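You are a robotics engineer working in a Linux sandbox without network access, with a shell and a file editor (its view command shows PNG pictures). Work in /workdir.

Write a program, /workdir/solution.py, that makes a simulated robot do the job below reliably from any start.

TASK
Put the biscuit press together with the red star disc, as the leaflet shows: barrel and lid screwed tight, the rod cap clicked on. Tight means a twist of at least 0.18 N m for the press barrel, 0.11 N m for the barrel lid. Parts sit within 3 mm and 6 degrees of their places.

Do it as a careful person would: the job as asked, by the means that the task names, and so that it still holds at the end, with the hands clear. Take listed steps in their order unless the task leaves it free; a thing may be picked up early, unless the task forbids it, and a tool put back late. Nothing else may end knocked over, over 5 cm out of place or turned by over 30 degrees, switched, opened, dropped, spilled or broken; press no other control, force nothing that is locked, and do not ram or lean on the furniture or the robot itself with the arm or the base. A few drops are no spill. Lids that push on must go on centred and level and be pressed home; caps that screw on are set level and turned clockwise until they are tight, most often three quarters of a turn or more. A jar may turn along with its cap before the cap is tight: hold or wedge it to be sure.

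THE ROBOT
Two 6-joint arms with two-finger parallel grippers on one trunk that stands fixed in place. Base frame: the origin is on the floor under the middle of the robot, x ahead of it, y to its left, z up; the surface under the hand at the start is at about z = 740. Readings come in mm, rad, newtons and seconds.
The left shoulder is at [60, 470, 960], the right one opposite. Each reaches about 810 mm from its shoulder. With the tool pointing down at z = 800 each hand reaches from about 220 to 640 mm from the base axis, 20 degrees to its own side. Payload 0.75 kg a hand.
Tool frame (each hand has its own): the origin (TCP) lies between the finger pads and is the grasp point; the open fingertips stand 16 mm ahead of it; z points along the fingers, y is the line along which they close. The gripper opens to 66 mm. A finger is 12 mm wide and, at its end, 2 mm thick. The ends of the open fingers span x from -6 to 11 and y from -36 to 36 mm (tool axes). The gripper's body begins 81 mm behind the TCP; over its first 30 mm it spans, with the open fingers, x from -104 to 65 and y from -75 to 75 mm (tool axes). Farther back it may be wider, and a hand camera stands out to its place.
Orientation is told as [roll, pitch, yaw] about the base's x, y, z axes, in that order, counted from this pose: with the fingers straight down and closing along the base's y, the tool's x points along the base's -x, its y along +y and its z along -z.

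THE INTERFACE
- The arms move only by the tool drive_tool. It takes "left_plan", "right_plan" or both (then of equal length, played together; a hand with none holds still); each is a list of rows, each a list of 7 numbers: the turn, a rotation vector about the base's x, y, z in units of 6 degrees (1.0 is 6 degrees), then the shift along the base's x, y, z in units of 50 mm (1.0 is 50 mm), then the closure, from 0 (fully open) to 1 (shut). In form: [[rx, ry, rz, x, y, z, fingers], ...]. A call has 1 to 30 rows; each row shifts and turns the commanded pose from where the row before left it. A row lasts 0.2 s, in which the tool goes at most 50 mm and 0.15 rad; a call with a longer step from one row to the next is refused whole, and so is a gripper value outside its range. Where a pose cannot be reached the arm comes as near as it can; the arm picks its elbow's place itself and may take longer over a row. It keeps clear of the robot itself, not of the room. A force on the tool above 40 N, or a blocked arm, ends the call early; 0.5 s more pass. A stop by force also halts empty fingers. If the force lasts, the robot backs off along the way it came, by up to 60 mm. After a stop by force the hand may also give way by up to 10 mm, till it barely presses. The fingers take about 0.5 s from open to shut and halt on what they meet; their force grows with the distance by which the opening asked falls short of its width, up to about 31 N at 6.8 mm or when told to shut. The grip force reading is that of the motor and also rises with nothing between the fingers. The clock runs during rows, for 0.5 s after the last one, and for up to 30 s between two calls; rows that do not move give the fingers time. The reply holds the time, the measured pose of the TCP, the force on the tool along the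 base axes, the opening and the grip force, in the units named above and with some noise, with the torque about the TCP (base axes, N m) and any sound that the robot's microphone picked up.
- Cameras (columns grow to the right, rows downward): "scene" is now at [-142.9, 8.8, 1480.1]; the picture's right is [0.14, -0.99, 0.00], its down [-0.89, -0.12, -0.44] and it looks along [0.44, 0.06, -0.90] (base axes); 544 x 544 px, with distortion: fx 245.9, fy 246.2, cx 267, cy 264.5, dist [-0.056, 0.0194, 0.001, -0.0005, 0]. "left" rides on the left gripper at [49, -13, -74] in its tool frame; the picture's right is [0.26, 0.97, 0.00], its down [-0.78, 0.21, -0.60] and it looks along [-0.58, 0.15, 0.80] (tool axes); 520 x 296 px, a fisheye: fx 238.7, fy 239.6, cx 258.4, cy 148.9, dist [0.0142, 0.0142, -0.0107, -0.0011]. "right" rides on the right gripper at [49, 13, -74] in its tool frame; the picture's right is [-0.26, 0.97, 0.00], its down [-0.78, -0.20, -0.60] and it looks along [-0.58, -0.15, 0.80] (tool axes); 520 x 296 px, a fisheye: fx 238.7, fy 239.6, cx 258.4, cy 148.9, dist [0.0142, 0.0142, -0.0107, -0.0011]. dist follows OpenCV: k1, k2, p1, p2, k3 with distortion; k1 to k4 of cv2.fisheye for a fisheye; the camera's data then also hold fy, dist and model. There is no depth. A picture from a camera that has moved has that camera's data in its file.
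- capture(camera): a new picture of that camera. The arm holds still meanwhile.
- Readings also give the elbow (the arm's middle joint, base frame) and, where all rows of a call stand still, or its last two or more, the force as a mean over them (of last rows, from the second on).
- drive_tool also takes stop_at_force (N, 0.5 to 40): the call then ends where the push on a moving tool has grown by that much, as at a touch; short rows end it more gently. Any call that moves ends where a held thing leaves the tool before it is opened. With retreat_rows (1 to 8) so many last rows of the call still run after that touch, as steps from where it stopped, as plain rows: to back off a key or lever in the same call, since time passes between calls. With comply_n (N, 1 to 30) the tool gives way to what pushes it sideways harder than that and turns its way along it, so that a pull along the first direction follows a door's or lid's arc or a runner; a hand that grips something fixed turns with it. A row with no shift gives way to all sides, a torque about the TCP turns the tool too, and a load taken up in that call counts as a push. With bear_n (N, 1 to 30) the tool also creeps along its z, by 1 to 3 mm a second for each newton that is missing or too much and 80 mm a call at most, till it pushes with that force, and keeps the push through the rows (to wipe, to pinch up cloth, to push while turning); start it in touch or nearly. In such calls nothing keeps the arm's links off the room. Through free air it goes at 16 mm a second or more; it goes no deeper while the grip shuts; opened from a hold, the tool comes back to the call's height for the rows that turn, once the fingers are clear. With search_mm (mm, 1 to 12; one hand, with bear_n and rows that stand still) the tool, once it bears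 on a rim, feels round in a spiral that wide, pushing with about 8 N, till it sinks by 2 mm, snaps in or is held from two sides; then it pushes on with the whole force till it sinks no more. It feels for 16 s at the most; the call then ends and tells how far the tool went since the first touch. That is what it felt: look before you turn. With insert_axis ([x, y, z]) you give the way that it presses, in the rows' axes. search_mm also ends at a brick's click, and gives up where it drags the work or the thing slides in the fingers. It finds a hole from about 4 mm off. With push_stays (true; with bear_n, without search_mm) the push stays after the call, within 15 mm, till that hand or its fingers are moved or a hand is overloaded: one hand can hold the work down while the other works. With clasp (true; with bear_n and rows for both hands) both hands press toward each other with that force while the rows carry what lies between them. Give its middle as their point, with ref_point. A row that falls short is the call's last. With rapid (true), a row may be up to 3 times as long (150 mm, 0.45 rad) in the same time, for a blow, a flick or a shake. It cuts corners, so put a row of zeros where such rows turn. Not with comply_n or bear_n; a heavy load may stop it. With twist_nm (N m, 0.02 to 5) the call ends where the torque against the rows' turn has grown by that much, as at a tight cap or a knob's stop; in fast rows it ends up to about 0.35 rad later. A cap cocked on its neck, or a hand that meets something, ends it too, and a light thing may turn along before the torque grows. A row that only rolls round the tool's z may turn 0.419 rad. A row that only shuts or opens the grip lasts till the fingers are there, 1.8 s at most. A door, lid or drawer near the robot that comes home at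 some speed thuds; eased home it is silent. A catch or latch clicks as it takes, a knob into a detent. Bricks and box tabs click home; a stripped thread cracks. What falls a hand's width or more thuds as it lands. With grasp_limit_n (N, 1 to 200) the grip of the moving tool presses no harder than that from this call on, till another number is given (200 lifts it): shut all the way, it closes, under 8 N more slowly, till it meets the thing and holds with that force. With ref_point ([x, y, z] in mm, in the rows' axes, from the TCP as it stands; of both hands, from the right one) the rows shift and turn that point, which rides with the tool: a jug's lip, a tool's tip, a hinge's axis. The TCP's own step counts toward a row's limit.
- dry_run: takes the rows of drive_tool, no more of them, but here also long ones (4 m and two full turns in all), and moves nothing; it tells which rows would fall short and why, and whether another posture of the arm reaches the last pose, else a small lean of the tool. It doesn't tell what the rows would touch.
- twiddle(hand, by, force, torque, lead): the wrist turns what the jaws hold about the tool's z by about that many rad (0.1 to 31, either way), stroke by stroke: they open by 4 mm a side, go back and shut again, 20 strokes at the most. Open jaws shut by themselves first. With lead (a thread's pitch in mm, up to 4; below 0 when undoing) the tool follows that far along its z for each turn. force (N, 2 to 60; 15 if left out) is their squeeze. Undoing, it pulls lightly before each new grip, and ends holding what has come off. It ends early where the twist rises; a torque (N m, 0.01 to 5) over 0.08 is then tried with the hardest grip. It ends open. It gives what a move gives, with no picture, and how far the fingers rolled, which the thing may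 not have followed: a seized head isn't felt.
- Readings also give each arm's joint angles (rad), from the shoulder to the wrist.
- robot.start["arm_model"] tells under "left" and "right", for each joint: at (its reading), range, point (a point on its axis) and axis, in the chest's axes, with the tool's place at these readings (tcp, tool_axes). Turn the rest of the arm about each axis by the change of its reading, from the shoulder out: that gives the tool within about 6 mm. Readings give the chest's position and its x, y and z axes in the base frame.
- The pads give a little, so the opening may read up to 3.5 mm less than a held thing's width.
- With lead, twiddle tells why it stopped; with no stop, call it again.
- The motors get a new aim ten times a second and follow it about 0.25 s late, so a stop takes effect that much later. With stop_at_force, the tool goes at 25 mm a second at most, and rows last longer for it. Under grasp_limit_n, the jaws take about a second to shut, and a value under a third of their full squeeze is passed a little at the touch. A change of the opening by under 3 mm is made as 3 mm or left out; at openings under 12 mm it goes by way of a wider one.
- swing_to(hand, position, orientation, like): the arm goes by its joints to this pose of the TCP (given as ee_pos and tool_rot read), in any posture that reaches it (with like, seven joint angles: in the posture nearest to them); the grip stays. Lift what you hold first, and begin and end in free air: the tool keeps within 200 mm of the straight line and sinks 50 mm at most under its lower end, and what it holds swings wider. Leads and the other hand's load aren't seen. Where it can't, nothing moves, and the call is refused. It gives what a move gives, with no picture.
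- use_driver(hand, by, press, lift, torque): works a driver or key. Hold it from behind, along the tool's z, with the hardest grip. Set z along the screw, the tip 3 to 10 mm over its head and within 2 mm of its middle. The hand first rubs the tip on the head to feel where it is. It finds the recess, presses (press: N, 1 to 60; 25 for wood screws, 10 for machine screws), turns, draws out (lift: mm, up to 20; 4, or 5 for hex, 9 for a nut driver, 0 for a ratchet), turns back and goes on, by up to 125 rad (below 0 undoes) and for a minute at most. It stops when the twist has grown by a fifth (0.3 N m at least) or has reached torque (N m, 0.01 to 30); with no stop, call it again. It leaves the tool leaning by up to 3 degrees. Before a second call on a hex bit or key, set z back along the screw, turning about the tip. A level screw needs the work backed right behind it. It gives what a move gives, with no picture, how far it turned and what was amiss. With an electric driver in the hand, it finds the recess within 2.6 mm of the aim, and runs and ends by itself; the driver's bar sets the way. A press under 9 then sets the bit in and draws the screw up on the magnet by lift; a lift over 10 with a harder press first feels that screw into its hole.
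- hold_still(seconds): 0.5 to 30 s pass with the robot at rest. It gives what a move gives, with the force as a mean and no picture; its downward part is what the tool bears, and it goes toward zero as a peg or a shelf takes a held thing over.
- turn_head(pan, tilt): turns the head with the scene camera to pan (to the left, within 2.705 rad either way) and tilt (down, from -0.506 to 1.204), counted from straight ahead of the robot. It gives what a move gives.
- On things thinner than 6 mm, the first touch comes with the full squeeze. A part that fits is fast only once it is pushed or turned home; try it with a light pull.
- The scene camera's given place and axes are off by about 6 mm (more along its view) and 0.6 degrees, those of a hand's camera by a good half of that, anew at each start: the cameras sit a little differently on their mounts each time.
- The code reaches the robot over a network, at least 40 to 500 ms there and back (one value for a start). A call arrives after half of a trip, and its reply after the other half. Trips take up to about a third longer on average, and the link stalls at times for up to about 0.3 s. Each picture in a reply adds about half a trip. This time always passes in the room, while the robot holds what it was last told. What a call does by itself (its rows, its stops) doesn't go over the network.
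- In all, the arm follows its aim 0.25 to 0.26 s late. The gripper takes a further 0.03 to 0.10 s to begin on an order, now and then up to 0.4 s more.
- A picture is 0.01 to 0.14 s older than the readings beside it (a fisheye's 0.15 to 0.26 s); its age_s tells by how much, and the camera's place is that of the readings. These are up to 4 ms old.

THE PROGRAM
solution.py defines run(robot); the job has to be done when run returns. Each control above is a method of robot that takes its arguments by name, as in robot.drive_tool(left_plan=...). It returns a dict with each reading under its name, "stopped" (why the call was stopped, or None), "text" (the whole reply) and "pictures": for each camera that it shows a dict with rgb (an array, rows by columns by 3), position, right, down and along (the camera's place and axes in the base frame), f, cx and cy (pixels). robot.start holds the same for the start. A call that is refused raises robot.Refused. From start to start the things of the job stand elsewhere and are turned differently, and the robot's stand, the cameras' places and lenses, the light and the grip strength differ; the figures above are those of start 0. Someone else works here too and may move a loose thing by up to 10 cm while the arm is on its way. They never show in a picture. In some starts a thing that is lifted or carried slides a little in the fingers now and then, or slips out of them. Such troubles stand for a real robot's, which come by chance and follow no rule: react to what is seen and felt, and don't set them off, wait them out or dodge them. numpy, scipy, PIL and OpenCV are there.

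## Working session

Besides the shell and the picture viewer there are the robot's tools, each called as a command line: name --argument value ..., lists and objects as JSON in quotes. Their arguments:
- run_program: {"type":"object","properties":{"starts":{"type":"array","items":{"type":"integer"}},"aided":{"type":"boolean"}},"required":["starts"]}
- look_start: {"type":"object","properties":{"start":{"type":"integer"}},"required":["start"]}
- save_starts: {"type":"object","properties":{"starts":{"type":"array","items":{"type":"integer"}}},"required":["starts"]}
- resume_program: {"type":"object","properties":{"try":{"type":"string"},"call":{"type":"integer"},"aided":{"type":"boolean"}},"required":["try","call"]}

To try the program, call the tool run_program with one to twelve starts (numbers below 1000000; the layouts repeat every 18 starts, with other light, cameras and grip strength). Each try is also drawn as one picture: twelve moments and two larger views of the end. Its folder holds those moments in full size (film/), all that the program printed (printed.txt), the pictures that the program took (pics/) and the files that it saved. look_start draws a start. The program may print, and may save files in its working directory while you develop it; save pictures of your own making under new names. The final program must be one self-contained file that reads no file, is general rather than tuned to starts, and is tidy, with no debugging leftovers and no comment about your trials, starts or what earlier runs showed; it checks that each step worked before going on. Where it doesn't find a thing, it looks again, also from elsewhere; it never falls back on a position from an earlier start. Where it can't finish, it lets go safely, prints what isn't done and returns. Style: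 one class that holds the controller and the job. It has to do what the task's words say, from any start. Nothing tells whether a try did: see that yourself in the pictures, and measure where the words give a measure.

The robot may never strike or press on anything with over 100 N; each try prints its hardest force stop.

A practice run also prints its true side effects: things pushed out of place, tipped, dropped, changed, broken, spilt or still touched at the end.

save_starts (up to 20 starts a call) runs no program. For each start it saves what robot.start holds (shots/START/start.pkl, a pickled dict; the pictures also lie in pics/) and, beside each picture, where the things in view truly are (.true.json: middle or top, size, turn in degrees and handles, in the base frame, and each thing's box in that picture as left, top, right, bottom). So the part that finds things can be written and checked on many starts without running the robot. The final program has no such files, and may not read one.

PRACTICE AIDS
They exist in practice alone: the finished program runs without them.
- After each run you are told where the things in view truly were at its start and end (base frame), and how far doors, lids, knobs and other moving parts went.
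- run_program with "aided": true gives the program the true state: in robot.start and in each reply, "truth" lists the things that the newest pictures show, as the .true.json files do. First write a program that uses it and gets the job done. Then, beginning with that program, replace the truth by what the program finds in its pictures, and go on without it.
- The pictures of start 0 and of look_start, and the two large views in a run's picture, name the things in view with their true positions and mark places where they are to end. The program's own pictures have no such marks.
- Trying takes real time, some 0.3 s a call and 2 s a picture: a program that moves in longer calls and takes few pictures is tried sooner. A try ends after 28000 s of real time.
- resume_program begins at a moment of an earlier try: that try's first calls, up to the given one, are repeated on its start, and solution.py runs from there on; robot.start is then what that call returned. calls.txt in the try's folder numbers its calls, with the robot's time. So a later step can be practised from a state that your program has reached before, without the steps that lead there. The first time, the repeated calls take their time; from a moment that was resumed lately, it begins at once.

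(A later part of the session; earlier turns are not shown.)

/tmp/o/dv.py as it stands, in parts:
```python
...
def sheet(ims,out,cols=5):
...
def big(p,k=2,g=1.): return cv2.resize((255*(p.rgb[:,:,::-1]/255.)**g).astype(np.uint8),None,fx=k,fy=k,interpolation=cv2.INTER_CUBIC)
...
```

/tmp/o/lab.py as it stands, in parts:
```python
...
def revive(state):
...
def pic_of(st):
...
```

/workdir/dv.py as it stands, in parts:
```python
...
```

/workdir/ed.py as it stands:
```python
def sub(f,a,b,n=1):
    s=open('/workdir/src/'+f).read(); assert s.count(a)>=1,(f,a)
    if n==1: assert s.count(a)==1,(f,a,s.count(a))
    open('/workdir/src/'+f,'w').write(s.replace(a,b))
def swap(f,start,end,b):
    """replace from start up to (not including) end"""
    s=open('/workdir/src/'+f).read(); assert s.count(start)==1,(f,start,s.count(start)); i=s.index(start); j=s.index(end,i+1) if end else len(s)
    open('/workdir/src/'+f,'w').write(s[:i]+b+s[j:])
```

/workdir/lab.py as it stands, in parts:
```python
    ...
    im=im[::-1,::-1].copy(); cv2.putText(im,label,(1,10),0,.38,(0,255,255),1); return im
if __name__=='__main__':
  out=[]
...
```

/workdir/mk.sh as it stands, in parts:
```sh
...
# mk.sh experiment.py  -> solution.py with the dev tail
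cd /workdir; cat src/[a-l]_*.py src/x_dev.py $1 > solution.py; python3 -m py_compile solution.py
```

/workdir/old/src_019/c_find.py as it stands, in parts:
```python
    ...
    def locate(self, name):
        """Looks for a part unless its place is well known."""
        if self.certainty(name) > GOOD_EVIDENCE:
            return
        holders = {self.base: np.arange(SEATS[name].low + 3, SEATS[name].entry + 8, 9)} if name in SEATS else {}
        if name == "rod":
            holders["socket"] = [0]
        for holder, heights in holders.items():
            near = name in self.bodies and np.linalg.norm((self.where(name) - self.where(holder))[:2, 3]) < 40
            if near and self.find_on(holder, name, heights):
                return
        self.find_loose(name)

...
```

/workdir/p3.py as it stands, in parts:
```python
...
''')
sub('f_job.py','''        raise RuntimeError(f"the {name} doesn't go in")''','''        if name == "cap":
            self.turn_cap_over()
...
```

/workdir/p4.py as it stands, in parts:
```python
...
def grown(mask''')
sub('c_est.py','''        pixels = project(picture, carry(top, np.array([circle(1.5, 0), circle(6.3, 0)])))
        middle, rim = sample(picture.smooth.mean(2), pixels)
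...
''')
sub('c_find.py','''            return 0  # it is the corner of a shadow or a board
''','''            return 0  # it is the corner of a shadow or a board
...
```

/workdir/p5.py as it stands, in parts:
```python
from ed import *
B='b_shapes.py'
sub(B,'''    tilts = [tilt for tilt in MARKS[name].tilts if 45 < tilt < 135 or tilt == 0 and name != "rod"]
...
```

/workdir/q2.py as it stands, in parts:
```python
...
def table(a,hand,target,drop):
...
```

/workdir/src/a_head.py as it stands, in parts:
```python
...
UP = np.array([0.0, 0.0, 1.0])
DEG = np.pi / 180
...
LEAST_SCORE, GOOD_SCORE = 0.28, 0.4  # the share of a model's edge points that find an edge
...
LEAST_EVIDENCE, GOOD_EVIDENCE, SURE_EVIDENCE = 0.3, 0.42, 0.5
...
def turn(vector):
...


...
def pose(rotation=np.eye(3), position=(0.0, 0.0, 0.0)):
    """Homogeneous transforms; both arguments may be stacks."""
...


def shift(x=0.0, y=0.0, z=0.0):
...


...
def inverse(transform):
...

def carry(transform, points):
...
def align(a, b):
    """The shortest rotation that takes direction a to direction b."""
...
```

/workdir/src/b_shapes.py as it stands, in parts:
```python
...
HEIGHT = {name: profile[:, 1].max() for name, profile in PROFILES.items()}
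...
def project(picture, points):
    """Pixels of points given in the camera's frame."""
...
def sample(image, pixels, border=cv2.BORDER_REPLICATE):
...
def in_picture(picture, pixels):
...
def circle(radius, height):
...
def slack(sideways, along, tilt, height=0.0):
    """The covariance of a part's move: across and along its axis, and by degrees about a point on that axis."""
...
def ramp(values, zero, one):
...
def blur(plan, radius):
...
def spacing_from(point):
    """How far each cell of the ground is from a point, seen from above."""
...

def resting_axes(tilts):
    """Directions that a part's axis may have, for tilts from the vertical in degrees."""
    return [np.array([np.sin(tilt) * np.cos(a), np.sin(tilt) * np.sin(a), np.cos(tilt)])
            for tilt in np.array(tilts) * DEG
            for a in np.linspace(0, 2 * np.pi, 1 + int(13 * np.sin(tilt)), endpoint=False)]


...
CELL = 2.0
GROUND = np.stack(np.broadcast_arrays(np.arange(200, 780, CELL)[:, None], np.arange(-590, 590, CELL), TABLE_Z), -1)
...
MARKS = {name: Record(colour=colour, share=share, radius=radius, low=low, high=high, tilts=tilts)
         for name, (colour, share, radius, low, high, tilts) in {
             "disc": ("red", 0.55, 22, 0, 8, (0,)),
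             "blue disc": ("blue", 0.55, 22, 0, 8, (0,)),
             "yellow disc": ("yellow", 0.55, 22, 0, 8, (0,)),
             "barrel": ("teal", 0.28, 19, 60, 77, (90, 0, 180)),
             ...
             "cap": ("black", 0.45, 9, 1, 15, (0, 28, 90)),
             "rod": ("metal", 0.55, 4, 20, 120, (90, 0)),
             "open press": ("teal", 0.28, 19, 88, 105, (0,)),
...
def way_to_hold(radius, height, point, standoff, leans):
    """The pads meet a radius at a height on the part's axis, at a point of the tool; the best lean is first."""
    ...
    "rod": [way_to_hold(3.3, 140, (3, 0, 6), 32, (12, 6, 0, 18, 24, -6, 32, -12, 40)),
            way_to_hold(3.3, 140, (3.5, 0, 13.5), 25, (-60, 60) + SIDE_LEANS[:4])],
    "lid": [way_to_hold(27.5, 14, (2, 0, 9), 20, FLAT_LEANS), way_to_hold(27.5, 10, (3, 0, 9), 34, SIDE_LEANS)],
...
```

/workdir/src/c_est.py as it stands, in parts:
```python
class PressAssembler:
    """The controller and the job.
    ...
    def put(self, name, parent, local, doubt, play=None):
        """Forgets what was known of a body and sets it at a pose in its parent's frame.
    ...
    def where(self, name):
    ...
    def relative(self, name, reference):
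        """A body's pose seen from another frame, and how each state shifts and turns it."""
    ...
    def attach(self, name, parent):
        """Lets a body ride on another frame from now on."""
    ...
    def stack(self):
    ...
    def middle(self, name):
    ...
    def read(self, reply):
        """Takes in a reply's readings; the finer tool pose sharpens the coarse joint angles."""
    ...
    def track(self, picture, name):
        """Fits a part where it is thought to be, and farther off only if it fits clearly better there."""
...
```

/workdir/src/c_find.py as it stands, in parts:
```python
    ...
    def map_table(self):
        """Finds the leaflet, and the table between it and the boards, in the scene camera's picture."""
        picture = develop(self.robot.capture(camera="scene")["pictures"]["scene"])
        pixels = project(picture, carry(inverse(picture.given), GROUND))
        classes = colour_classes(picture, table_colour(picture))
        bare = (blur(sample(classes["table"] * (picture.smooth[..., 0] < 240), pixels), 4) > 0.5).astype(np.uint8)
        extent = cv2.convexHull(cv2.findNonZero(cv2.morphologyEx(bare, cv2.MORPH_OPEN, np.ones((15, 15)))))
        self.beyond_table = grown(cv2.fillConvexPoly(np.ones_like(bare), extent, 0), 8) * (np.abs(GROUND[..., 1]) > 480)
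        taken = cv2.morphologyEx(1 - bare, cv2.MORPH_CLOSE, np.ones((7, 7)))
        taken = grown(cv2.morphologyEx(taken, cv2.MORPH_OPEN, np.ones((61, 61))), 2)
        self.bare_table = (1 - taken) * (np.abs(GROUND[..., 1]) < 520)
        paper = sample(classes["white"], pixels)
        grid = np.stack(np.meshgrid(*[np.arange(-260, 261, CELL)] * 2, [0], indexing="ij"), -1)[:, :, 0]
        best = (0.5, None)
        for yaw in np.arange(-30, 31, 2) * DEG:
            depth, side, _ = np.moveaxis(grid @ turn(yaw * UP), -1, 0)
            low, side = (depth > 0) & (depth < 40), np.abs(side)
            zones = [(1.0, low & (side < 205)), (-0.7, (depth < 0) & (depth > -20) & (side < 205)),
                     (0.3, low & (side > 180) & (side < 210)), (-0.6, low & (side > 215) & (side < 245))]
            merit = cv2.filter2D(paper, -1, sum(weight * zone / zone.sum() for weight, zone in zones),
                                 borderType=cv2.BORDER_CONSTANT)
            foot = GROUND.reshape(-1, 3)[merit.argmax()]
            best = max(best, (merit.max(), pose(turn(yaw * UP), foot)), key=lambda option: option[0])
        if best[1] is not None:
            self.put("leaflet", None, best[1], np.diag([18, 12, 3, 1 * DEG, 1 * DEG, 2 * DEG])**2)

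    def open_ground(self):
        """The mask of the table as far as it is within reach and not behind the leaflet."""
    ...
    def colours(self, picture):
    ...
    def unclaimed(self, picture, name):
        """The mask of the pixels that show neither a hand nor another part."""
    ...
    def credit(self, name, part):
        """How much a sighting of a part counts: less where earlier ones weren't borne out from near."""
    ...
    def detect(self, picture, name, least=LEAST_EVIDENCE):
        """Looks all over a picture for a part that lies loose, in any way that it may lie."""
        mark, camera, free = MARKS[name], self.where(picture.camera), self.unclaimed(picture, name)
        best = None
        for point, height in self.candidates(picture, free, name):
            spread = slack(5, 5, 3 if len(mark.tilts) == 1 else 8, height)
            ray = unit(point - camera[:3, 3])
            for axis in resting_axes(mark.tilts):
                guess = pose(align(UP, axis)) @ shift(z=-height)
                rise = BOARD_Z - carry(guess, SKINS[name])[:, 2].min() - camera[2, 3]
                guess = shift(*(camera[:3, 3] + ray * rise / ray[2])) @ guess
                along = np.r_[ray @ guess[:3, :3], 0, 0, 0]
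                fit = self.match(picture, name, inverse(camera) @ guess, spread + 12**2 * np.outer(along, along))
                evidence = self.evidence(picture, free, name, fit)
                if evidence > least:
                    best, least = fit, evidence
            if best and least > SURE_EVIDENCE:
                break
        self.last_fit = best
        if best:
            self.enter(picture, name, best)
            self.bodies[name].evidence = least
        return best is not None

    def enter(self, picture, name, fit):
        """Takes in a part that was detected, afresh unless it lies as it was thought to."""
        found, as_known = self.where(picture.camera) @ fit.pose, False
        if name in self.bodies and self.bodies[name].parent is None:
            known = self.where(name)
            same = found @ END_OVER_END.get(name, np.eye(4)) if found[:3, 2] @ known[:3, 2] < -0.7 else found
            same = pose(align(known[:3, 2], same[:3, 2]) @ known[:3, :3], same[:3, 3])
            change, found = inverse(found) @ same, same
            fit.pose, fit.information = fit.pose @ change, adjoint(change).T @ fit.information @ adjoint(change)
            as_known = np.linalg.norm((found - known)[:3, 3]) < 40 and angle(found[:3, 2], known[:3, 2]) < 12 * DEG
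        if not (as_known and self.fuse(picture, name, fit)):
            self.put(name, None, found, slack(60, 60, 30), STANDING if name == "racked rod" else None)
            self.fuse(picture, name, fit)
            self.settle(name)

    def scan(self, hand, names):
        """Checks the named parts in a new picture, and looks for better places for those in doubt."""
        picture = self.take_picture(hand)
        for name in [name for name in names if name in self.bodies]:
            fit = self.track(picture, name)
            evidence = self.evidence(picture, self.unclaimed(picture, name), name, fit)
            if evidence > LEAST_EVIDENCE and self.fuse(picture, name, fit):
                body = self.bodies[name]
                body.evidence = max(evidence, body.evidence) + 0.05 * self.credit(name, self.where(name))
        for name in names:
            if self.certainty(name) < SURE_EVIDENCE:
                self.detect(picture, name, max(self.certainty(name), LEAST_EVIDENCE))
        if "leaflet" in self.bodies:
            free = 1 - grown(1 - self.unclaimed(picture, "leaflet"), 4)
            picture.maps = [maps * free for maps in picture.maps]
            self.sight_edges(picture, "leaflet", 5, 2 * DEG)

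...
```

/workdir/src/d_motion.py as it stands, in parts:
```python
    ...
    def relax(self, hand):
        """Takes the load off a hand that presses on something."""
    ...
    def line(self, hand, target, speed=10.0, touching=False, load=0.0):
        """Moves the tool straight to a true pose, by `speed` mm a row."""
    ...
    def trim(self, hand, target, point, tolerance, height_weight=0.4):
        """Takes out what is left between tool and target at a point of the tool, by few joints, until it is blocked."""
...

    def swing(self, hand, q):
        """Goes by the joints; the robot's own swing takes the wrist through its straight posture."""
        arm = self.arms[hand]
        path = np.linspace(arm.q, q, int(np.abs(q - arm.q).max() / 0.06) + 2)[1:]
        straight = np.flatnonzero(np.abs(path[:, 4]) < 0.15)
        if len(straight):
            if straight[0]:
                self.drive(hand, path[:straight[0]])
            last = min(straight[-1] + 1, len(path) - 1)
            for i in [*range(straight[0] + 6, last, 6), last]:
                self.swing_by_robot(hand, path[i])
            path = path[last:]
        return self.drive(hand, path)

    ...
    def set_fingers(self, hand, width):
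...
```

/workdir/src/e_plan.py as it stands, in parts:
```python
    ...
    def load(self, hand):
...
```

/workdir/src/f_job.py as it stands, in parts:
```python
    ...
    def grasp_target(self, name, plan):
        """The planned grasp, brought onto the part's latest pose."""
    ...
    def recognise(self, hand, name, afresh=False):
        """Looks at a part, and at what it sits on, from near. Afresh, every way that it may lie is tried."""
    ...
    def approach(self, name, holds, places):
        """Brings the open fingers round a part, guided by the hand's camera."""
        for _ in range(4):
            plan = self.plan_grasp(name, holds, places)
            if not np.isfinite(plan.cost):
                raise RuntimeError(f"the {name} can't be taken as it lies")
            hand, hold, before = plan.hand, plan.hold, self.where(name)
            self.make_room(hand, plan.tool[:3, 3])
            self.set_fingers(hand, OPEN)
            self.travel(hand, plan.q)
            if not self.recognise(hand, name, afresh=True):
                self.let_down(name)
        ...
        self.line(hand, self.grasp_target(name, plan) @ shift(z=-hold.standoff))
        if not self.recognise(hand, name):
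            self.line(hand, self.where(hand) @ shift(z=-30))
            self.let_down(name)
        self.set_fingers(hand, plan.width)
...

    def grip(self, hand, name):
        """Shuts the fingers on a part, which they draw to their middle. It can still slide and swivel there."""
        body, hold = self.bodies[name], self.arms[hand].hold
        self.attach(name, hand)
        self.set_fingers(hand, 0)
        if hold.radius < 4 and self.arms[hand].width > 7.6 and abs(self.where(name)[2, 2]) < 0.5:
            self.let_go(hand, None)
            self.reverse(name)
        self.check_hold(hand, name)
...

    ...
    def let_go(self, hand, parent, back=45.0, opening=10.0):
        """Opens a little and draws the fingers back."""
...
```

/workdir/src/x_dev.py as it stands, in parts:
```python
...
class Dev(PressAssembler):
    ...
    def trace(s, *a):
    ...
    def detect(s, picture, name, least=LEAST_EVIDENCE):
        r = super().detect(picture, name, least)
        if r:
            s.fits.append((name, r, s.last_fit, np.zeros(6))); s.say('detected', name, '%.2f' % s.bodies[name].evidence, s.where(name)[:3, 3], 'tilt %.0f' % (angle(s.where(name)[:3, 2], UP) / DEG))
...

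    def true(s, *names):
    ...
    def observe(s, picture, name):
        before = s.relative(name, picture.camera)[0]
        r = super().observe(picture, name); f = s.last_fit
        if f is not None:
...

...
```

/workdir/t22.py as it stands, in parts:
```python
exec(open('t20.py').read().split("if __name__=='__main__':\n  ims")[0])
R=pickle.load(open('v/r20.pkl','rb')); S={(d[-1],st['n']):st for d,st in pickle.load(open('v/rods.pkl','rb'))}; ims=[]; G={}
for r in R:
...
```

View /workdir/v/m.png

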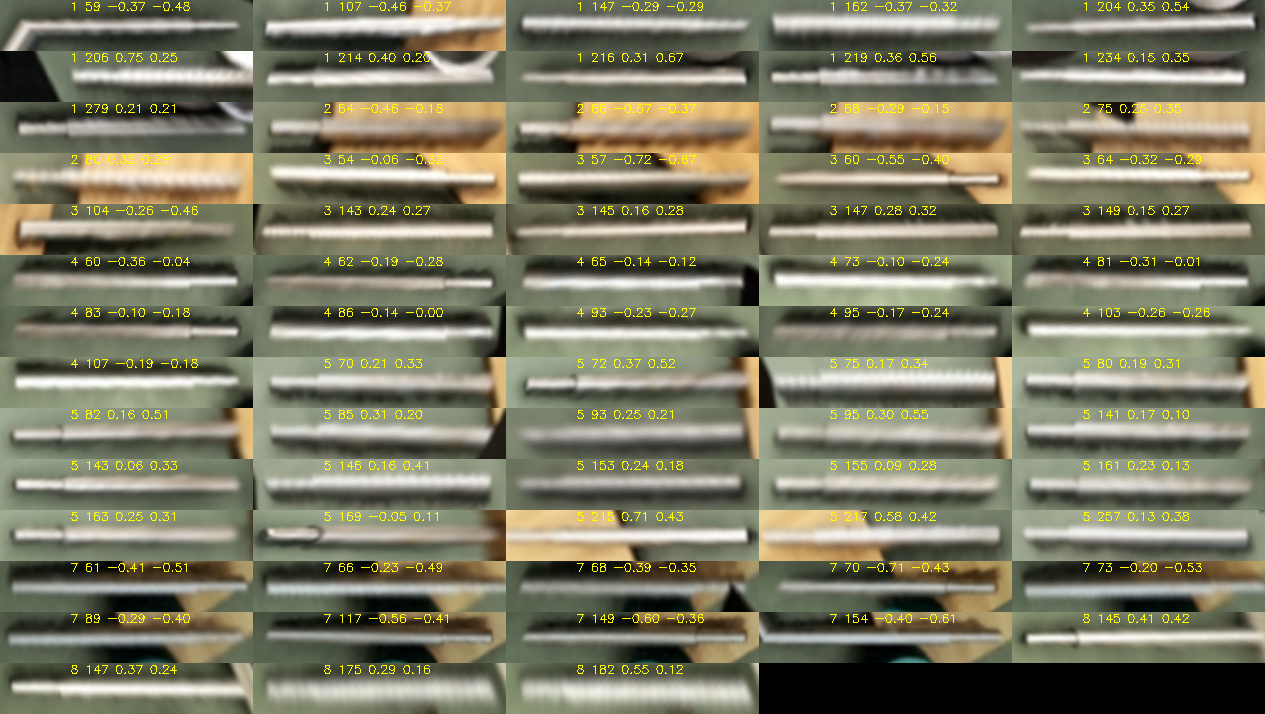

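```bash
cd /workdir; cp -r src old/src_034; python3 - <<'E'
exec(open('/workdir/ed.py').read())
sub('b_shapes.py','''def resting_axes(tilts):''','''def stencil(reach, yaw):
    """The coordinates, along and across a heading, of the cells round a middle one."""
    steps = np.arange(-reach, reach + 1, CELL)
    return np.moveaxis(np.stack(np.meshgrid(steps, steps, indexing="ij"), -1) @ turn(yaw * UP)[:2, :2], -1, 0)


def zone_mean(plan, *zones):
    """For each cell of a plan, the weighted sum of its means over the zones (weight, stencil) round that cell."""
    return cv2.filter2D(plan, -1, sum(weight * zone / zone.sum() for weight, zone in zones),
                        borderType=cv2.BORDER_CONSTANT)


def resting_axes(tilts):''')
sub('b_shapes.py','''"rod": ("metal", 0.55, 4, 20, 120, (90, 0)),''','''"rod": ("metal", 0.55, 4, 20, 120, (0,)),''')
sub('b_shapes.py','''way_to_hold(3.3, 140, (3.5, 0, 13.5), 25,''','''way_to_hold(3.3, 143, (3.5, 0, 12.5), 25,''')
sub('c_find.py','''        grid = np.stack(np.meshgrid(*[np.arange(-260, 261, CELL)] * 2, [0], indexing="ij"), -1)[:, :, 0]
''','')
sub('c_find.py','''            depth, side, _ = np.moveaxis(grid @ turn(yaw * UP), -1, 0)
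''','''            depth, side = stencil(260, yaw)
''')
sub('c_find.py','''            zones = [(1.0, low & (side < 205)), (-0.7, (depth < 0) & (depth > -20) & (side < 205)),
                     (0.3, low & (side > 180) & (side < 210)), (-0.6, low & (side > 215) & (side < 245))]
            merit = cv2.filter2D(paper, -1, sum(weight * zone / zone.sum() for weight, zone in zones),
                                 borderType=cv2.BORDER_CONSTANT)
''','''            merit = zone_mean(paper, (1.0, low & (side < 205)), (-0.7, (depth < 0) & (depth > -20) & (side < 205)),
                              (0.3, low & (side > 180) & (side < 210)), (-0.6, low & (side > 215) & (side < 245)))
''')
sub('c_find.py','''        mark, camera, free = MARKS[name], self.where(picture.camera), self.unclaimed(picture, name)
        best = None
''','''        if name == "rod":
            return self.spot_rod(picture, least)
        mark, camera, free = MARKS[name], self.where(picture.camera), self.unclaimed(picture, name)
        best = None
''')
sub('c_find.py','''    def enter(self, picture, name, fit):''','''    def fallen_rod(self, name):
        return name == "rod" and self.bodies[name].parent is None and abs(self.where(name)[2, 2]) < 0.5

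    def spot_rod(self, picture, least, nearby=False):
        """Looks for the lying rod by the grey streak along its middle, since its flanks mirror the table."""
        points = GROUND + 10 * UP
        pixels = project(picture, carry(inverse(self.where(picture.camera)), points))
        shown = np.float32(sample(self.unclaimed(picture, "rod"), pixels) * in_picture(picture, pixels))
        grey = sample(self.colours(picture)["grey"], pixels)
        streaks = (grey - cv2.morphologyEx(grey, cv2.MORPH_OPEN, np.ones((9, 9)))) * shown
        yaws, allowed = np.arange(0, 180, 3) * DEG, self.open_ground()
        if nearby:
            yaws = np.arctan2(*self.where("rod")[1::-1, 2]) + np.arange(-12, 13) * DEG
            allowed = spacing_from(self.middle("rod")) < 35
        options = []
        for yaw in yaws:
            along, across = np.abs(stencil(96, yaw))
            core = ramp(along, 80.5, 78.5) * ramp(across, 4, 1)
            flanks = (along < 80) * ramp(np.abs(across - 10), 4, 2)
            ends = ramp(np.abs(along - 88), 8, 6) * ramp(across, 4, 1)
            seen = zone_mean(shown, (1, core))
            merit = zone_mean(streaks, (1, core), (-1, flanks), (-0.2, ends)) / (seen + (1 - seen) * (1 - 0.7 * nearby))
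            best = (merit * allowed).argmax()
            options.append((0.75 * (merit * allowed).flat[best], best, yaw))
        evidence, best, yaw = max(options)
        along, across = stencil(96, yaw)
        tips = [ramp(np.abs(along - end), 15, 13) * (np.abs(across) < 7) for end in (-63, 63)]
        widens = not nearby and zone_mean(streaks, (-1, tips[0]), (1, tips[1])).flat[best] > 0
        found = pose(align(UP, turn((yaw + np.pi * widens) * UP)[:, 0]), points.reshape(-1, 3)[best])
        found = found @ shift(z=-HEIGHT["rod"] / 2)
        self.trace('streak', nearby, evidence, points.reshape(-1, 3)[best], found[:2, 2] * 100, self.true("rod"))
        if evidence * (1 if nearby else self.credit("rod", found)) <= least:
            return False
        self.put("rod", None, found, slack(3, 5, 3, 140))
        self.bodies["rod"].evidence = SURE_EVIDENCE if nearby else evidence * self.credit("rod", found)
        return True

    def enter(self, picture, name, fit):''')
sub('c_find.py','''        for name in [name for name in names if name in self.bodies]:
            fit = self.track''','''        for name in [name for name in names if name in self.bodies and not self.fallen_rod(name)]:
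            fit = self.track''')
sub('c_est.py','''        fit = self.track(picture, name)
        if fit and fit.score > LEAST_SCORE and self.fuse''','''        if self.fallen_rod(name):
            return self.spot_rod(picture, 0.2, nearby=True)
        fit = self.track(picture, name)
        if fit and fit.score > LEAST_SCORE and self.fuse''')
sub('f_job.py','''        body, hold = self.bodies[name], self.arms[hand].hold
        self.attach(name, hand)
        self.set_fingers(hand, 0)
        if hold.radius < 4 and self.arms[hand].width > 7.6 and abs(self.where(name)[2, 2]) < 0.5:
            self.let_go(hand, None)
''','''        body, hold, fallen = self.bodies[name], self.arms[hand].hold, self.fallen_rod(name)
        self.attach(name, hand)
        if fallen:
            self.touch_down(hand)
        self.set_fingers(hand, 0)
        if fallen and hold.radius < 4 and self.arms[hand].width > 7.6:
            self.let_go(hand, None)
''')
sub('d_motion.py','''    def swing(self, hand, q):''','''    def touch_down(self, hand):
        """Lowers the fingertips until they rest on what is under them."""
        for _ in range(4):
            before = self.where(hand)
            self.line(hand, shift(z=-6) @ before, speed=2, touching=True)
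            self.trace('touch', self.where(hand)[:3, 3] - before[:3, 3], self.reply[hand + "_ft_force"])
            if self.where(hand)[2, 3] > before[2, 3] - 3:
                break
        self.relax(hand)

    def swing(self, hand, q):''')
sub('x_dev.py','''        r = super().detect(picture, name, least)
        if r:''','''        r = super().detect(picture, name, least)
        if r and name != 'rod':''')
sub('x_dev.py','''        before = s.relative(name, picture.camera)[0]
        r = super().observe''','''        before = s.relative(name, picture.camera)[0]; s.last_fit = None
        r = super().observe''')
E
cat > t23.py <<'E'
exec(open('lab.py').read().split("if __name__")[0])
log=[]
PressAssembler.trace=lambda s,*a: log.append(a); PressAssembler.true=lambda s,*a: None
R=[]
for d,st in pickle.load(open('v/rods.pkl','rb'))[int(sys.argv[1])::2]:
    p=pic_of(st); a=revive(st['state']); a.beyond_table=st['beyond']; a.let_downs=[]; t=st['truth']['rod']; tc=np.array(t['centre'])
    ax=turn((t['yaw']+90)*DEG*UP)[:,0]
    if st['dist']<200:
        a.put('rod',None,pose(align(UP,ax),tc+(5,-5,0))@shift(z=-79.5),slack(1,1,1)); a.spot_rod(p,.2,True)
    else: a.spot_rod(p,.3)
    _,nb,ev,c,dr,_=log[-1]; e=c-tc
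    R.append((d[-1],st['n'],nb,st['dist'],ev,e@ax,e@np.cross(UP,ax),dr@ax[:2]))
pickle.dump(R,open(f'v/r23_{sys.argv[1]}.pkl','wb'))
E
nproc; time (python3 t23.py 0 & python3 t23.py 1; wait); python3 - <<'E'
import pickle,numpy as np
np.set_printoptions(precision=2,suppress=True,linewidth=200)
R=sorted(pickle.load(open('/workdir/v/r23_0.pkl','rb'))+pickle.load(open('/workdir/v/r23_1.pkl','rb')))
A=np.array([r[2:] for r in R],float); hit=(np.abs(A[:,4])<15)&(np.abs(A[:,3])<30); far=A[:,0]==0
print('far hits',np.histogram(A[far&hit,2],[0,.2,.3,.42,.5,1])[0],'miss',np.sort(A[far&~hit,2])[-12:])
print([(r[0],r[1],round(r[4],2),round(r[5]),round(r[6])) for r in R if r[2]])
E
```

```text
2
far hits [ 4  8  8  3 75] miss [0.38 0.4  0.41 0.44 0.47 0.47 0.48 0.48 0.49 0.51 0.53 0.59]
[('1', 64, np.float32(0.71), -4, -1), ('1', 66, np.float32(0.7), -5, -2), ('1', 74, np.float32(0.68), -8, -3), ('1', 109, np.float32(0.57), 8, -5), ('1', 111, np.float32(0.61), 15, -7), ('1', 115, np.float32(0.63), 17, -7), ('1', 129, np.float32(0.59), 5, 0), ('1', 132, np.float32(0.32), 3, -4), ('1', 164, np.float32(0.52), -1, 0), ('1', 166, np.float32(0.51), -1, 0), ('1', 168, np.float32(0.51), 1, 0), ('1', 172, np.float32(0.49), 1, 0), ('1', 209, np.float32(0.57), 3, -6), ('1', 211, np.float32(0.55), -23, -4), ('1', 281, np.float32(0.0), -13, 39), ('2', 83, np.float32(0.53), -1, -6), ('2', 85, np.float32(0.49), -5, -6), ('2', 88, np.float32(0.54), -5, -6), ('2', 111, np.float32(0.57), -2, 4), ('2', 114, np.float32(0.34), 0, 4), ('2', 116, np.float32(0.28), -6, 6), ('2', 122, np.float32(0.25), -22, 4), ('3', 67, np.float32(0.37), -4, -11), ('3', 69, np.float32(0.37), -2, -10), ('3', 72, np.float32(0.4), 0, -10), ('3', 108, np.float32(0.49), 9, -9), ('3', 110, np.float32(0.49), 5, -9), ('3', 113, np.float32(0.45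), 8, -11), ('4', 78, np.float32(0.63), 14, -2), ('5', 77, np.float32(0.27), 0, 2), ('5', 98, np.float32(0.48), 3, -3), ('5', 100, np.float32(0.49), 4, -1), ('5', 104, np.float32(0.49), 4, -1), ('5', 173, np.float32(0.55), 1, -1), ('5', 175, np.float32(0.46), 1, -1), ('5', 179, np.float32(0.46), 1, -1), ('5', 219, np.float32(0.36), -3, 6), ('5', 221, np.float32(0.36), -8, 8), ('5', 225, np.float32(0.32), 13, 0), ('5', 259, np.float32(0.51), -4, -2), ('5', 261, np.float32(0.49), -3, 1), ('5', 264, np.float32(0.45), -3, 1), ('7', 132, np.float32(0.45), -5, -2), ('7', 134, np.float32(0.39), 10, -2), ('7', 138, np.float32(0.03), 38, -5), ('8', 59, np.float32(0.0), 5, -35), ('8', 61, np.float32(0.0), 28, -1), ('8', 64, np.float32(0.0), -36, -16), ('8', 91, np.float32(0.4), -4, -1), ('8', 108, np.float32(0.49), -4, -1), ('8', 110, np.float32(0.49), -4, -1), ('8', 113, np.float32(0.51), -6, -1), ('8', 150, np.float32(0.47), 5, -7)]
real	2m0.636s
user	3m56.220s
sys	0m1.408s
```

```bash
cd /workdir; cat > t24.py <<'E'
exec(open('lab.py').read().split("if __name__")[0])
log=[]
PressAssembler.trace=lambda s,*a: log.append(a); PressAssembler.true=lambda s,*a: None
R=sorted(pickle.load(open('/workdir/v/r23_0.pkl','rb'))+pickle.load(open('/workdir/v/r23_1.pkl','rb')))
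S={(d[-1],st['n']):st for d,st in pickle.load(open('v/rods.pkl','rb'))}; ims=[]
for r in R:
    if r[2] or r[4]<.3 or (abs(r[6])<15 and abs(r[5])<30): continue
    st=S[r[:2]]; p=pic_of(st); a=revive(st['state']); a.beyond_table=st['beyond']; a.let_downs=[]; t=st['truth']['rod']
    a.spot_rod(p,.3)
    cam=inverse(a.where(p.camera)); im=big(p,1); ax=turn((t['yaw']+90)*DEG*UP)[:,0]; tc=np.array(t['centre'])
    for u in project(p,carry(cam,np.array([tc-80*ax,tc+80*ax]))): cv2.circle(im,tuple(u.round().astype(int).tolist()),6,(0,255,0),1)
    for u in project(p,carry(cam@a.where('rod'),np.arange(0,160,20)[:,None]*UP)): cv2.circle(im,tuple(u.round().astype(int).tolist()),2,(255,0,255),-1)
    im=im[::-1,::-1].copy(); cv2.putText(im,f"{r[0]} {r[1]} ev {r[4]:.2f} e {r[5]:.0f} {r[6]:.0f}",(2,14),0,.55,(0,255,255),1); ims.append(cv2.resize(im,None,fx=.7,fy=.7,interpolation=cv2.INTER_AREA))
print(len(ims)); sheet(ims[:20],'v/m.png',4)
E
python3 t24.py
```

```text
18
```

View /workdir/v/m.png

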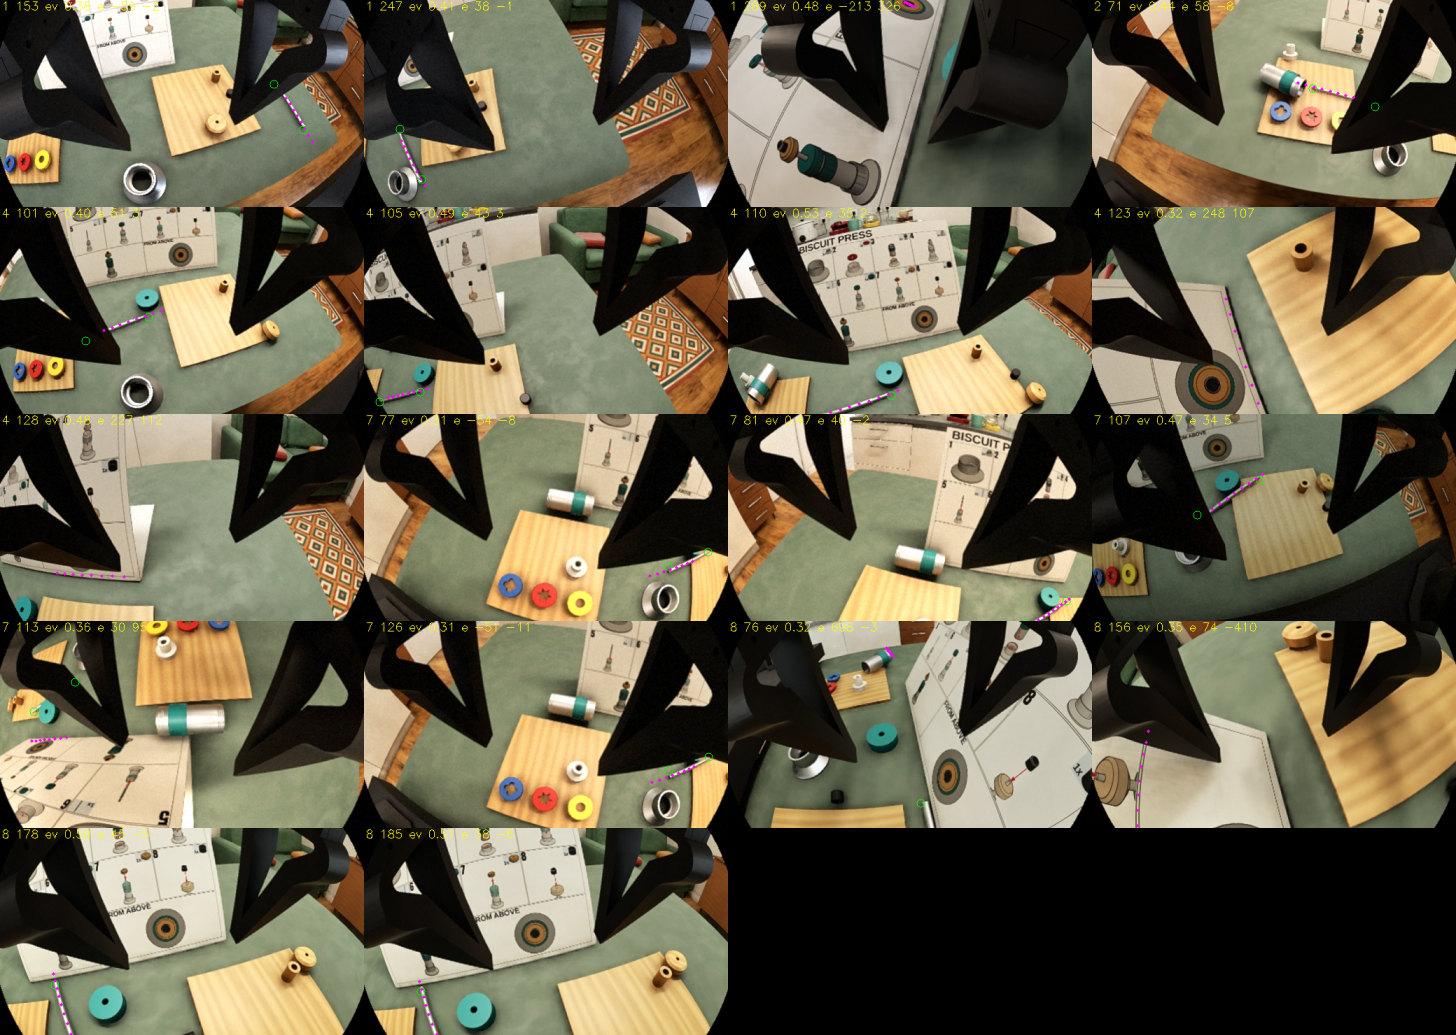

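```bash
cd /workdir; python3 - <<'E'
exec(open('/workdir/ed.py').read())
swap('c_find.py','    def spot_rod(','    def enter(','''    def spot_rod(self, picture, least, nearby=False):
        """Looks for the lying rod by the grey streak along its middle, since its flanks mirror the table."""
        classes, points = self.colours(picture), GROUND + 10 * UP
        pixels = project(picture, carry(inverse(self.where(picture.camera)), points))
        shown = sample(self.unclaimed(picture, "rod"), pixels) * in_picture(picture, pixels)
        grey, ground = sample(classes["grey"], pixels), sample(classes["table"] + classes["wood"], pixels)
        streaks = cv2.morphologyEx(grey, cv2.MORPH_TOPHAT, np.ones((9, 9))) * ramp(blur(ground, 12), 0.1, 0.3)
        streaks = np.where(shown, streaks, 0.2)
        yaws, allowed = np.arange(0, 180, 3) * DEG, self.open_ground()
        if nearby:
            yaws = np.arctan2(*self.where("rod")[1::-1, 2]) + np.arange(-12, 13) * DEG
            allowed = spacing_from(self.middle("rod")) < 40
        options = []
        for yaw in yaws:
            along, across = np.abs(stencil(96, yaw))
            core, flanks = ramp(across, 4, 1), ramp(np.abs(across - 10), 4, 2)
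            merit = allowed * zone_mean(streaks, (1, core * ramp(along, 80.5, 78.5)), (-0.6, flanks * (along < 80)),
                                        (-0.15, core * ramp(np.abs(along - 88), 8, 6)))
            options.append((merit.max(), merit.argmax(), yaw))
        merit, cell, yaw = max(options)
        along, across = stencil(96, yaw)
        ends = [(side, (np.abs(along - 63 * side) < 14) & (np.abs(across) < 7)) for side in (-1, 1)]
        if not nearby and zone_mean(streaks, *ends).flat[cell] > 0:  # the thin end is the rod's top
            yaw += np.pi
        found = pose(align(UP, turn(yaw * UP)[:, 0]), points.reshape(-1, 3)[cell]) @ shift(z=-HEIGHT["rod"] / 2)
        evidence = LEAST_EVIDENCE + (0.3 * merit - 0.1) * self.credit("rod", found)
        self.trace('streak', nearby, merit, points.reshape(-1, 3)[cell], found[:2, 2] * 100, self.true("rod"))
        if evidence > least:
            self.put("rod", None, found, slack(3, 5, 3, 140))
            self.bodies["rod"].evidence = SURE_EVIDENCE if nearby else evidence
        return evidence > least

''')
sub('c_est.py','self.spot_rod(picture, 0.2, nearby=True)','self.spot_rod(picture, LEAST_EVIDENCE - 0.04, nearby=True)')
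E
cat > t25.py <<'E'
import pickle,numpy as np
np.set_printoptions(precision=2,suppress=True,linewidth=200)
R=sorted(pickle.load(open('/workdir/v/r23_0.pkl','rb'))+pickle.load(open('/workdir/v/r23_1.pkl','rb')))
A=np.array([r[2:] for r in R],float); hit=(np.abs(A[:,4])<15)&(np.abs(A[:,3])<30); far=A[:,0]==0
print('far hits',np.histogram(A[far&hit,2],[0,.2,.33,.5,.73,2])[0],'miss',np.sort(A[far&~hit,2])[-12:])
print(*['%s/%d %.2f %d %d;'%(r[0],r[1],r[4],r[5],r[6]) for r in R if r[2]])
E
time (python3 t23.py 0 & python3 t23.py 1; wait); python3 t25.py
```

```text
far hits [ 0  6 18 18 71] miss [0.38 0.39 0.39 0.41 0.43 0.47 0.49 0.5  0.5  0.53 0.61 0.64]
1/64 0.95 -4 0; 1/66 0.94 -5 -2; 1/74 0.75 -32 -2; 1/109 0.52 8 -4; 1/111 0.60 14 -7; 1/115 0.63 16 -6; 1/129 0.54 5 0; 1/132 0.23 3 -4; 1/164 0.43 -1 0; 1/166 0.43 1 0; 1/168 0.43 1 0; 1/172 0.28 -15 0; 1/209 0.50 1 -5; 1/211 0.47 -6 -3; 1/281 0.07 -15 29; 2/83 0.60 0 -6; 2/85 0.57 -4 -6; 2/88 0.62 -26 -5; 2/111 0.62 -2 3; 2/114 0.28 0 3; 2/116 0.22 -2 5; 2/122 0.17 -22 5; 3/67 0.31 1 -11; 3/69 0.33 3 -10; 3/72 0.35 0 -9; 3/108 0.42 9 -8; 3/110 0.41 7 -9; 3/113 0.36 11 -12; 4/78 0.63 3 -2; 5/77 0.21 -18 1; 5/98 0.45 -18 -2; 5/100 0.47 -18 0; 5/104 0.47 -18 0; 5/173 0.49 -1 0; 5/175 0.38 -3 0; 5/179 0.36 -1 0; 5/219 0.31 -3 6; 5/221 0.32 -7 8; 5/225 0.27 -10 8; 5/259 0.44 -8 -1; 5/261 0.42 -4 0; 5/264 0.35 6 0; 7/132 0.33 23 0; 7/134 0.17 -22 -4; 7/138 0.06 -17 -8; 8/59 0.05 -15 33; 8/61 0.05 33 -13; 8/64 0.05 33 -13; 8/91 0.30 -4 0; 8/108 0.39 -4 0; 8/110 0.42 -6 0; 8/113 0.43 -6 0; 8/150 0.43 5 -7;
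real	1m8.683s
user	2m14.256s
sys	0m1.476s
```

```bash
cd /workdir; cat > t26.py <<'E'
exec(open('lab.py').read().split("if __name__")[0])
log=[]
PressAssembler.trace=lambda s,*a: log.append(a); PressAssembler.true=lambda s,*a: None
S={d[-1]+'/'+str(st['n']):st for d,st in pickle.load(open('v/rods.pkl','rb'))}; ims=[]
for k in sys.argv[1:]:
    st=S[k]; p=pic_of(st); a=revive(st['state']); a.beyond_table=st['beyond']; a.let_downs=[]; t=st['truth']['rod']
    ax=turn((t['yaw']+90)*DEG*UP)[:,0]; tc=np.array(t['centre'])
    a.put('rod',None,pose(align(UP,ax),tc+(5,-5,0))@shift(z=-79.5),slack(1,1,1)); a.spot_rod(p,0,True)
    cam=inverse(a.where(p.camera)); im=big(p,1,.7)
    for u in project(p,carry(cam,np.array([tc-80*ax,tc+80*ax]))): cv2.circle(im,tuple(u.round().astype(int).tolist()),6,(0,255,0),1)
    for u in project(p,carry(cam@a.where('rod'),np.arange(0,161,20)[:,None]*UP)): cv2.circle(im,tuple(u.round().astype(int).tolist()),2,(255,0,255),-1)
    im=im[::-1,::-1].copy(); cv2.putText(im,f"{k} {log[-1][2]:.2f}",(2,14),0,.55,(0,255,255),1); ims.append(cv2.resize(im,None,fx=.75,fy=.75,interpolation=cv2.INTER_AREA))
sheet(ims,'v/m.png',4)
E
python3 t26.py 1/74 2/88 5/98 7/132 3/67 5/77 1/172 5/221
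```

```text
(no output)
```

View /workdir/v/m.png

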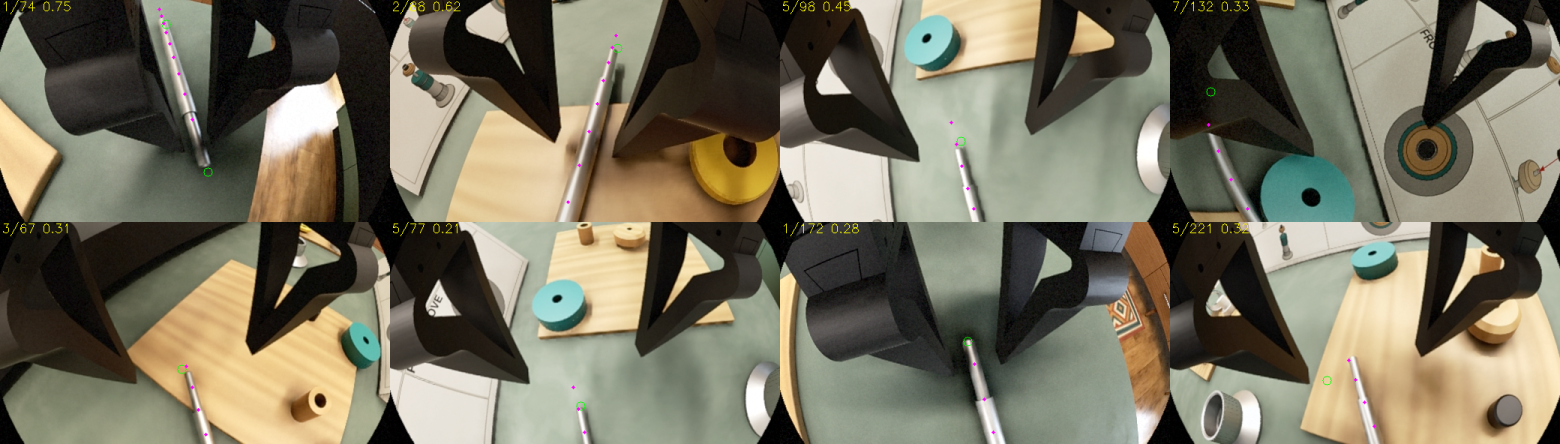

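```bash
cd /workdir; python3 - <<'E'
exec(open('/workdir/ed.py').read())
swap('c_find.py','    def spot_rod(','    def enter(','''    def spot_rod(self, picture, least, nearby=False):
        """Looks for the lying rod by the grey streak along its middle, since its flanks mirror the table."""
        classes, points = self.colours(picture), GROUND + 10 * UP
        pixels = project(picture, carry(inverse(self.where(picture.camera)), points))
        hidden = 1 - np.float32(sample(self.unclaimed(picture, "rod"), pixels) * in_picture(picture, pixels))
        grey, ground = sample(classes["grey"], pixels), sample(classes["table"] + classes["wood"], pixels)
        streaks = cv2.morphologyEx(grey, cv2.MORPH_TOPHAT, np.ones((9, 9))) * (1 - hidden)
        streaks *= ramp(blur(ground, 12), 0.1, 0.3)
        yaws, allowed = np.arange(0, 180, 3) * DEG, self.open_ground()
        if nearby:
            yaws = np.arctan2(*self.where("rod")[1::-1, 2]) + np.arange(-12, 13) * DEG
            allowed = spacing_from(self.middle("rod")) < 45
        options = []
        for yaw in yaws:
            along, across = np.abs(stencil(96, yaw))
            core = ramp(across, 4, 1) * ramp(along, 80.5, 78.5)
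            flanks = ramp(np.abs(across - 10), 4, 2) * (along < 80)
            beyond = ramp(across, 4, 1) * ramp(np.abs(along - 88), 8, 6)
            merit = zone_mean(streaks, (1, core), (-1, flanks), (-0.1, beyond))
            rating = allowed * (merit + zone_mean(hidden, (0.35, core)))
            options.append((rating.max(), merit.flat[rating.argmax()], rating.argmax(), yaw))
        _, merit, cell, yaw = max(options)
        along, across = stencil(96, yaw)
        ends = [(side, (np.abs(along - 63 * side) < 14) & (np.abs(across) < 7)) for side in (-1, 1)]
        if not nearby and zone_mean(streaks, *ends).flat[cell] > 0:  # the thin end is the rod's top
            yaw += np.pi
        found = pose(align(UP, turn(yaw * UP)[:, 0]), points.reshape(-1, 3)[cell]) @ shift(z=-HEIGHT["rod"] / 2)
        evidence = LEAST_EVIDENCE + 0.3 * (merit - (0.12 if nearby else 0.3)) * self.credit("rod", found)
        self.trace('streak', nearby, merit, points.reshape(-1, 3)[cell], found[:2, 2] * 100, self.true("rod"))
        if evidence > least:
            self.put("rod", None, found, slack(3, 5, 3, 140))
            self.bodies["rod"].evidence = SURE_EVIDENCE if nearby else evidence
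        return evidence > least

''')
sub('c_est.py','self.spot_rod(picture, LEAST_EVIDENCE - 0.04, nearby=True)','self.spot_rod(picture, LEAST_EVIDENCE, nearby=True)')
sub('f_job.py','''        self.recognise(hand, name)
        self.trim(hand, self.grasp_target(name, plan), hold.point, 0.7, 1.1 if hold.point[2] > 13 else 0.7)
''','''        if not self.fallen_rod(name):
            self.recognise(hand, name)
            self.trim(hand, self.grasp_target(name, plan), hold.point, 0.7, 1.1 if hold.point[2] > 13 else 0.7)
''')
E
time (python3 t23.py 0 & python3 t23.py 1; wait); python3 t25.py
```

```text
far hits [ 2  9 20 20 67] miss [0.33 0.35 0.36 0.43 0.44 0.48 0.48 0.48 0.51 0.63 0.66 0.73]
1/64 0.95 0 -1; 1/66 0.95 -5 -2; 1/74 0.78 -25 -3; 1/109 0.49 8 -4; 1/111 0.58 14 -7; 1/115 0.62 16 -6; 1/129 0.52 5 0; 1/132 0.18 3 -4; 1/164 0.40 -1 0; 1/166 0.39 -1 0; 1/168 0.40 1 0; 1/172 0.23 -19 0; 1/209 0.48 3 -6; 1/211 0.46 -6 -3; 1/281 0.00 41 -2; 2/83 0.59 0 -6; 2/85 0.57 -4 -6; 2/88 0.61 -4 -6; 2/111 0.62 -2 3; 2/114 0.24 0 3; 2/116 0.18 -6 5; 2/122 0.11 -32 17; 3/67 0.27 -3 -10; 3/69 0.29 -2 -9; 3/72 0.32 0 -9; 3/108 0.38 9 -8; 3/110 0.37 7 -9; 3/113 0.33 7 -9; 4/78 0.61 13 -2; 5/77 0.16 0 1; 5/98 0.40 3 -2; 5/100 0.41 3 0; 5/104 0.42 3 0; 5/173 0.47 -1 0; 5/175 0.35 0 -1; 5/179 0.34 0 -1; 5/219 0.28 -3 6; 5/221 0.29 -3 6; 5/225 0.21 20 -1; 5/259 0.40 -3 -1; 5/261 0.38 -2 0; 5/264 0.31 10 0; 7/132 0.31 23 0; 7/134 0.16 40 0; 7/138 0.00 3 -41; 8/59 0.00 -13 39; 8/61 0.00 -13 39; 8/64 0.00 -13 39; 8/91 0.25 -4 0; 8/108 0.36 -4 0; 8/110 0.39 -6 0; 8/113 0.40 -6 0; 8/150 0.39 5 -7;
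real	2m4.005s
user	4m1.825s
sys	0m1.595s
```

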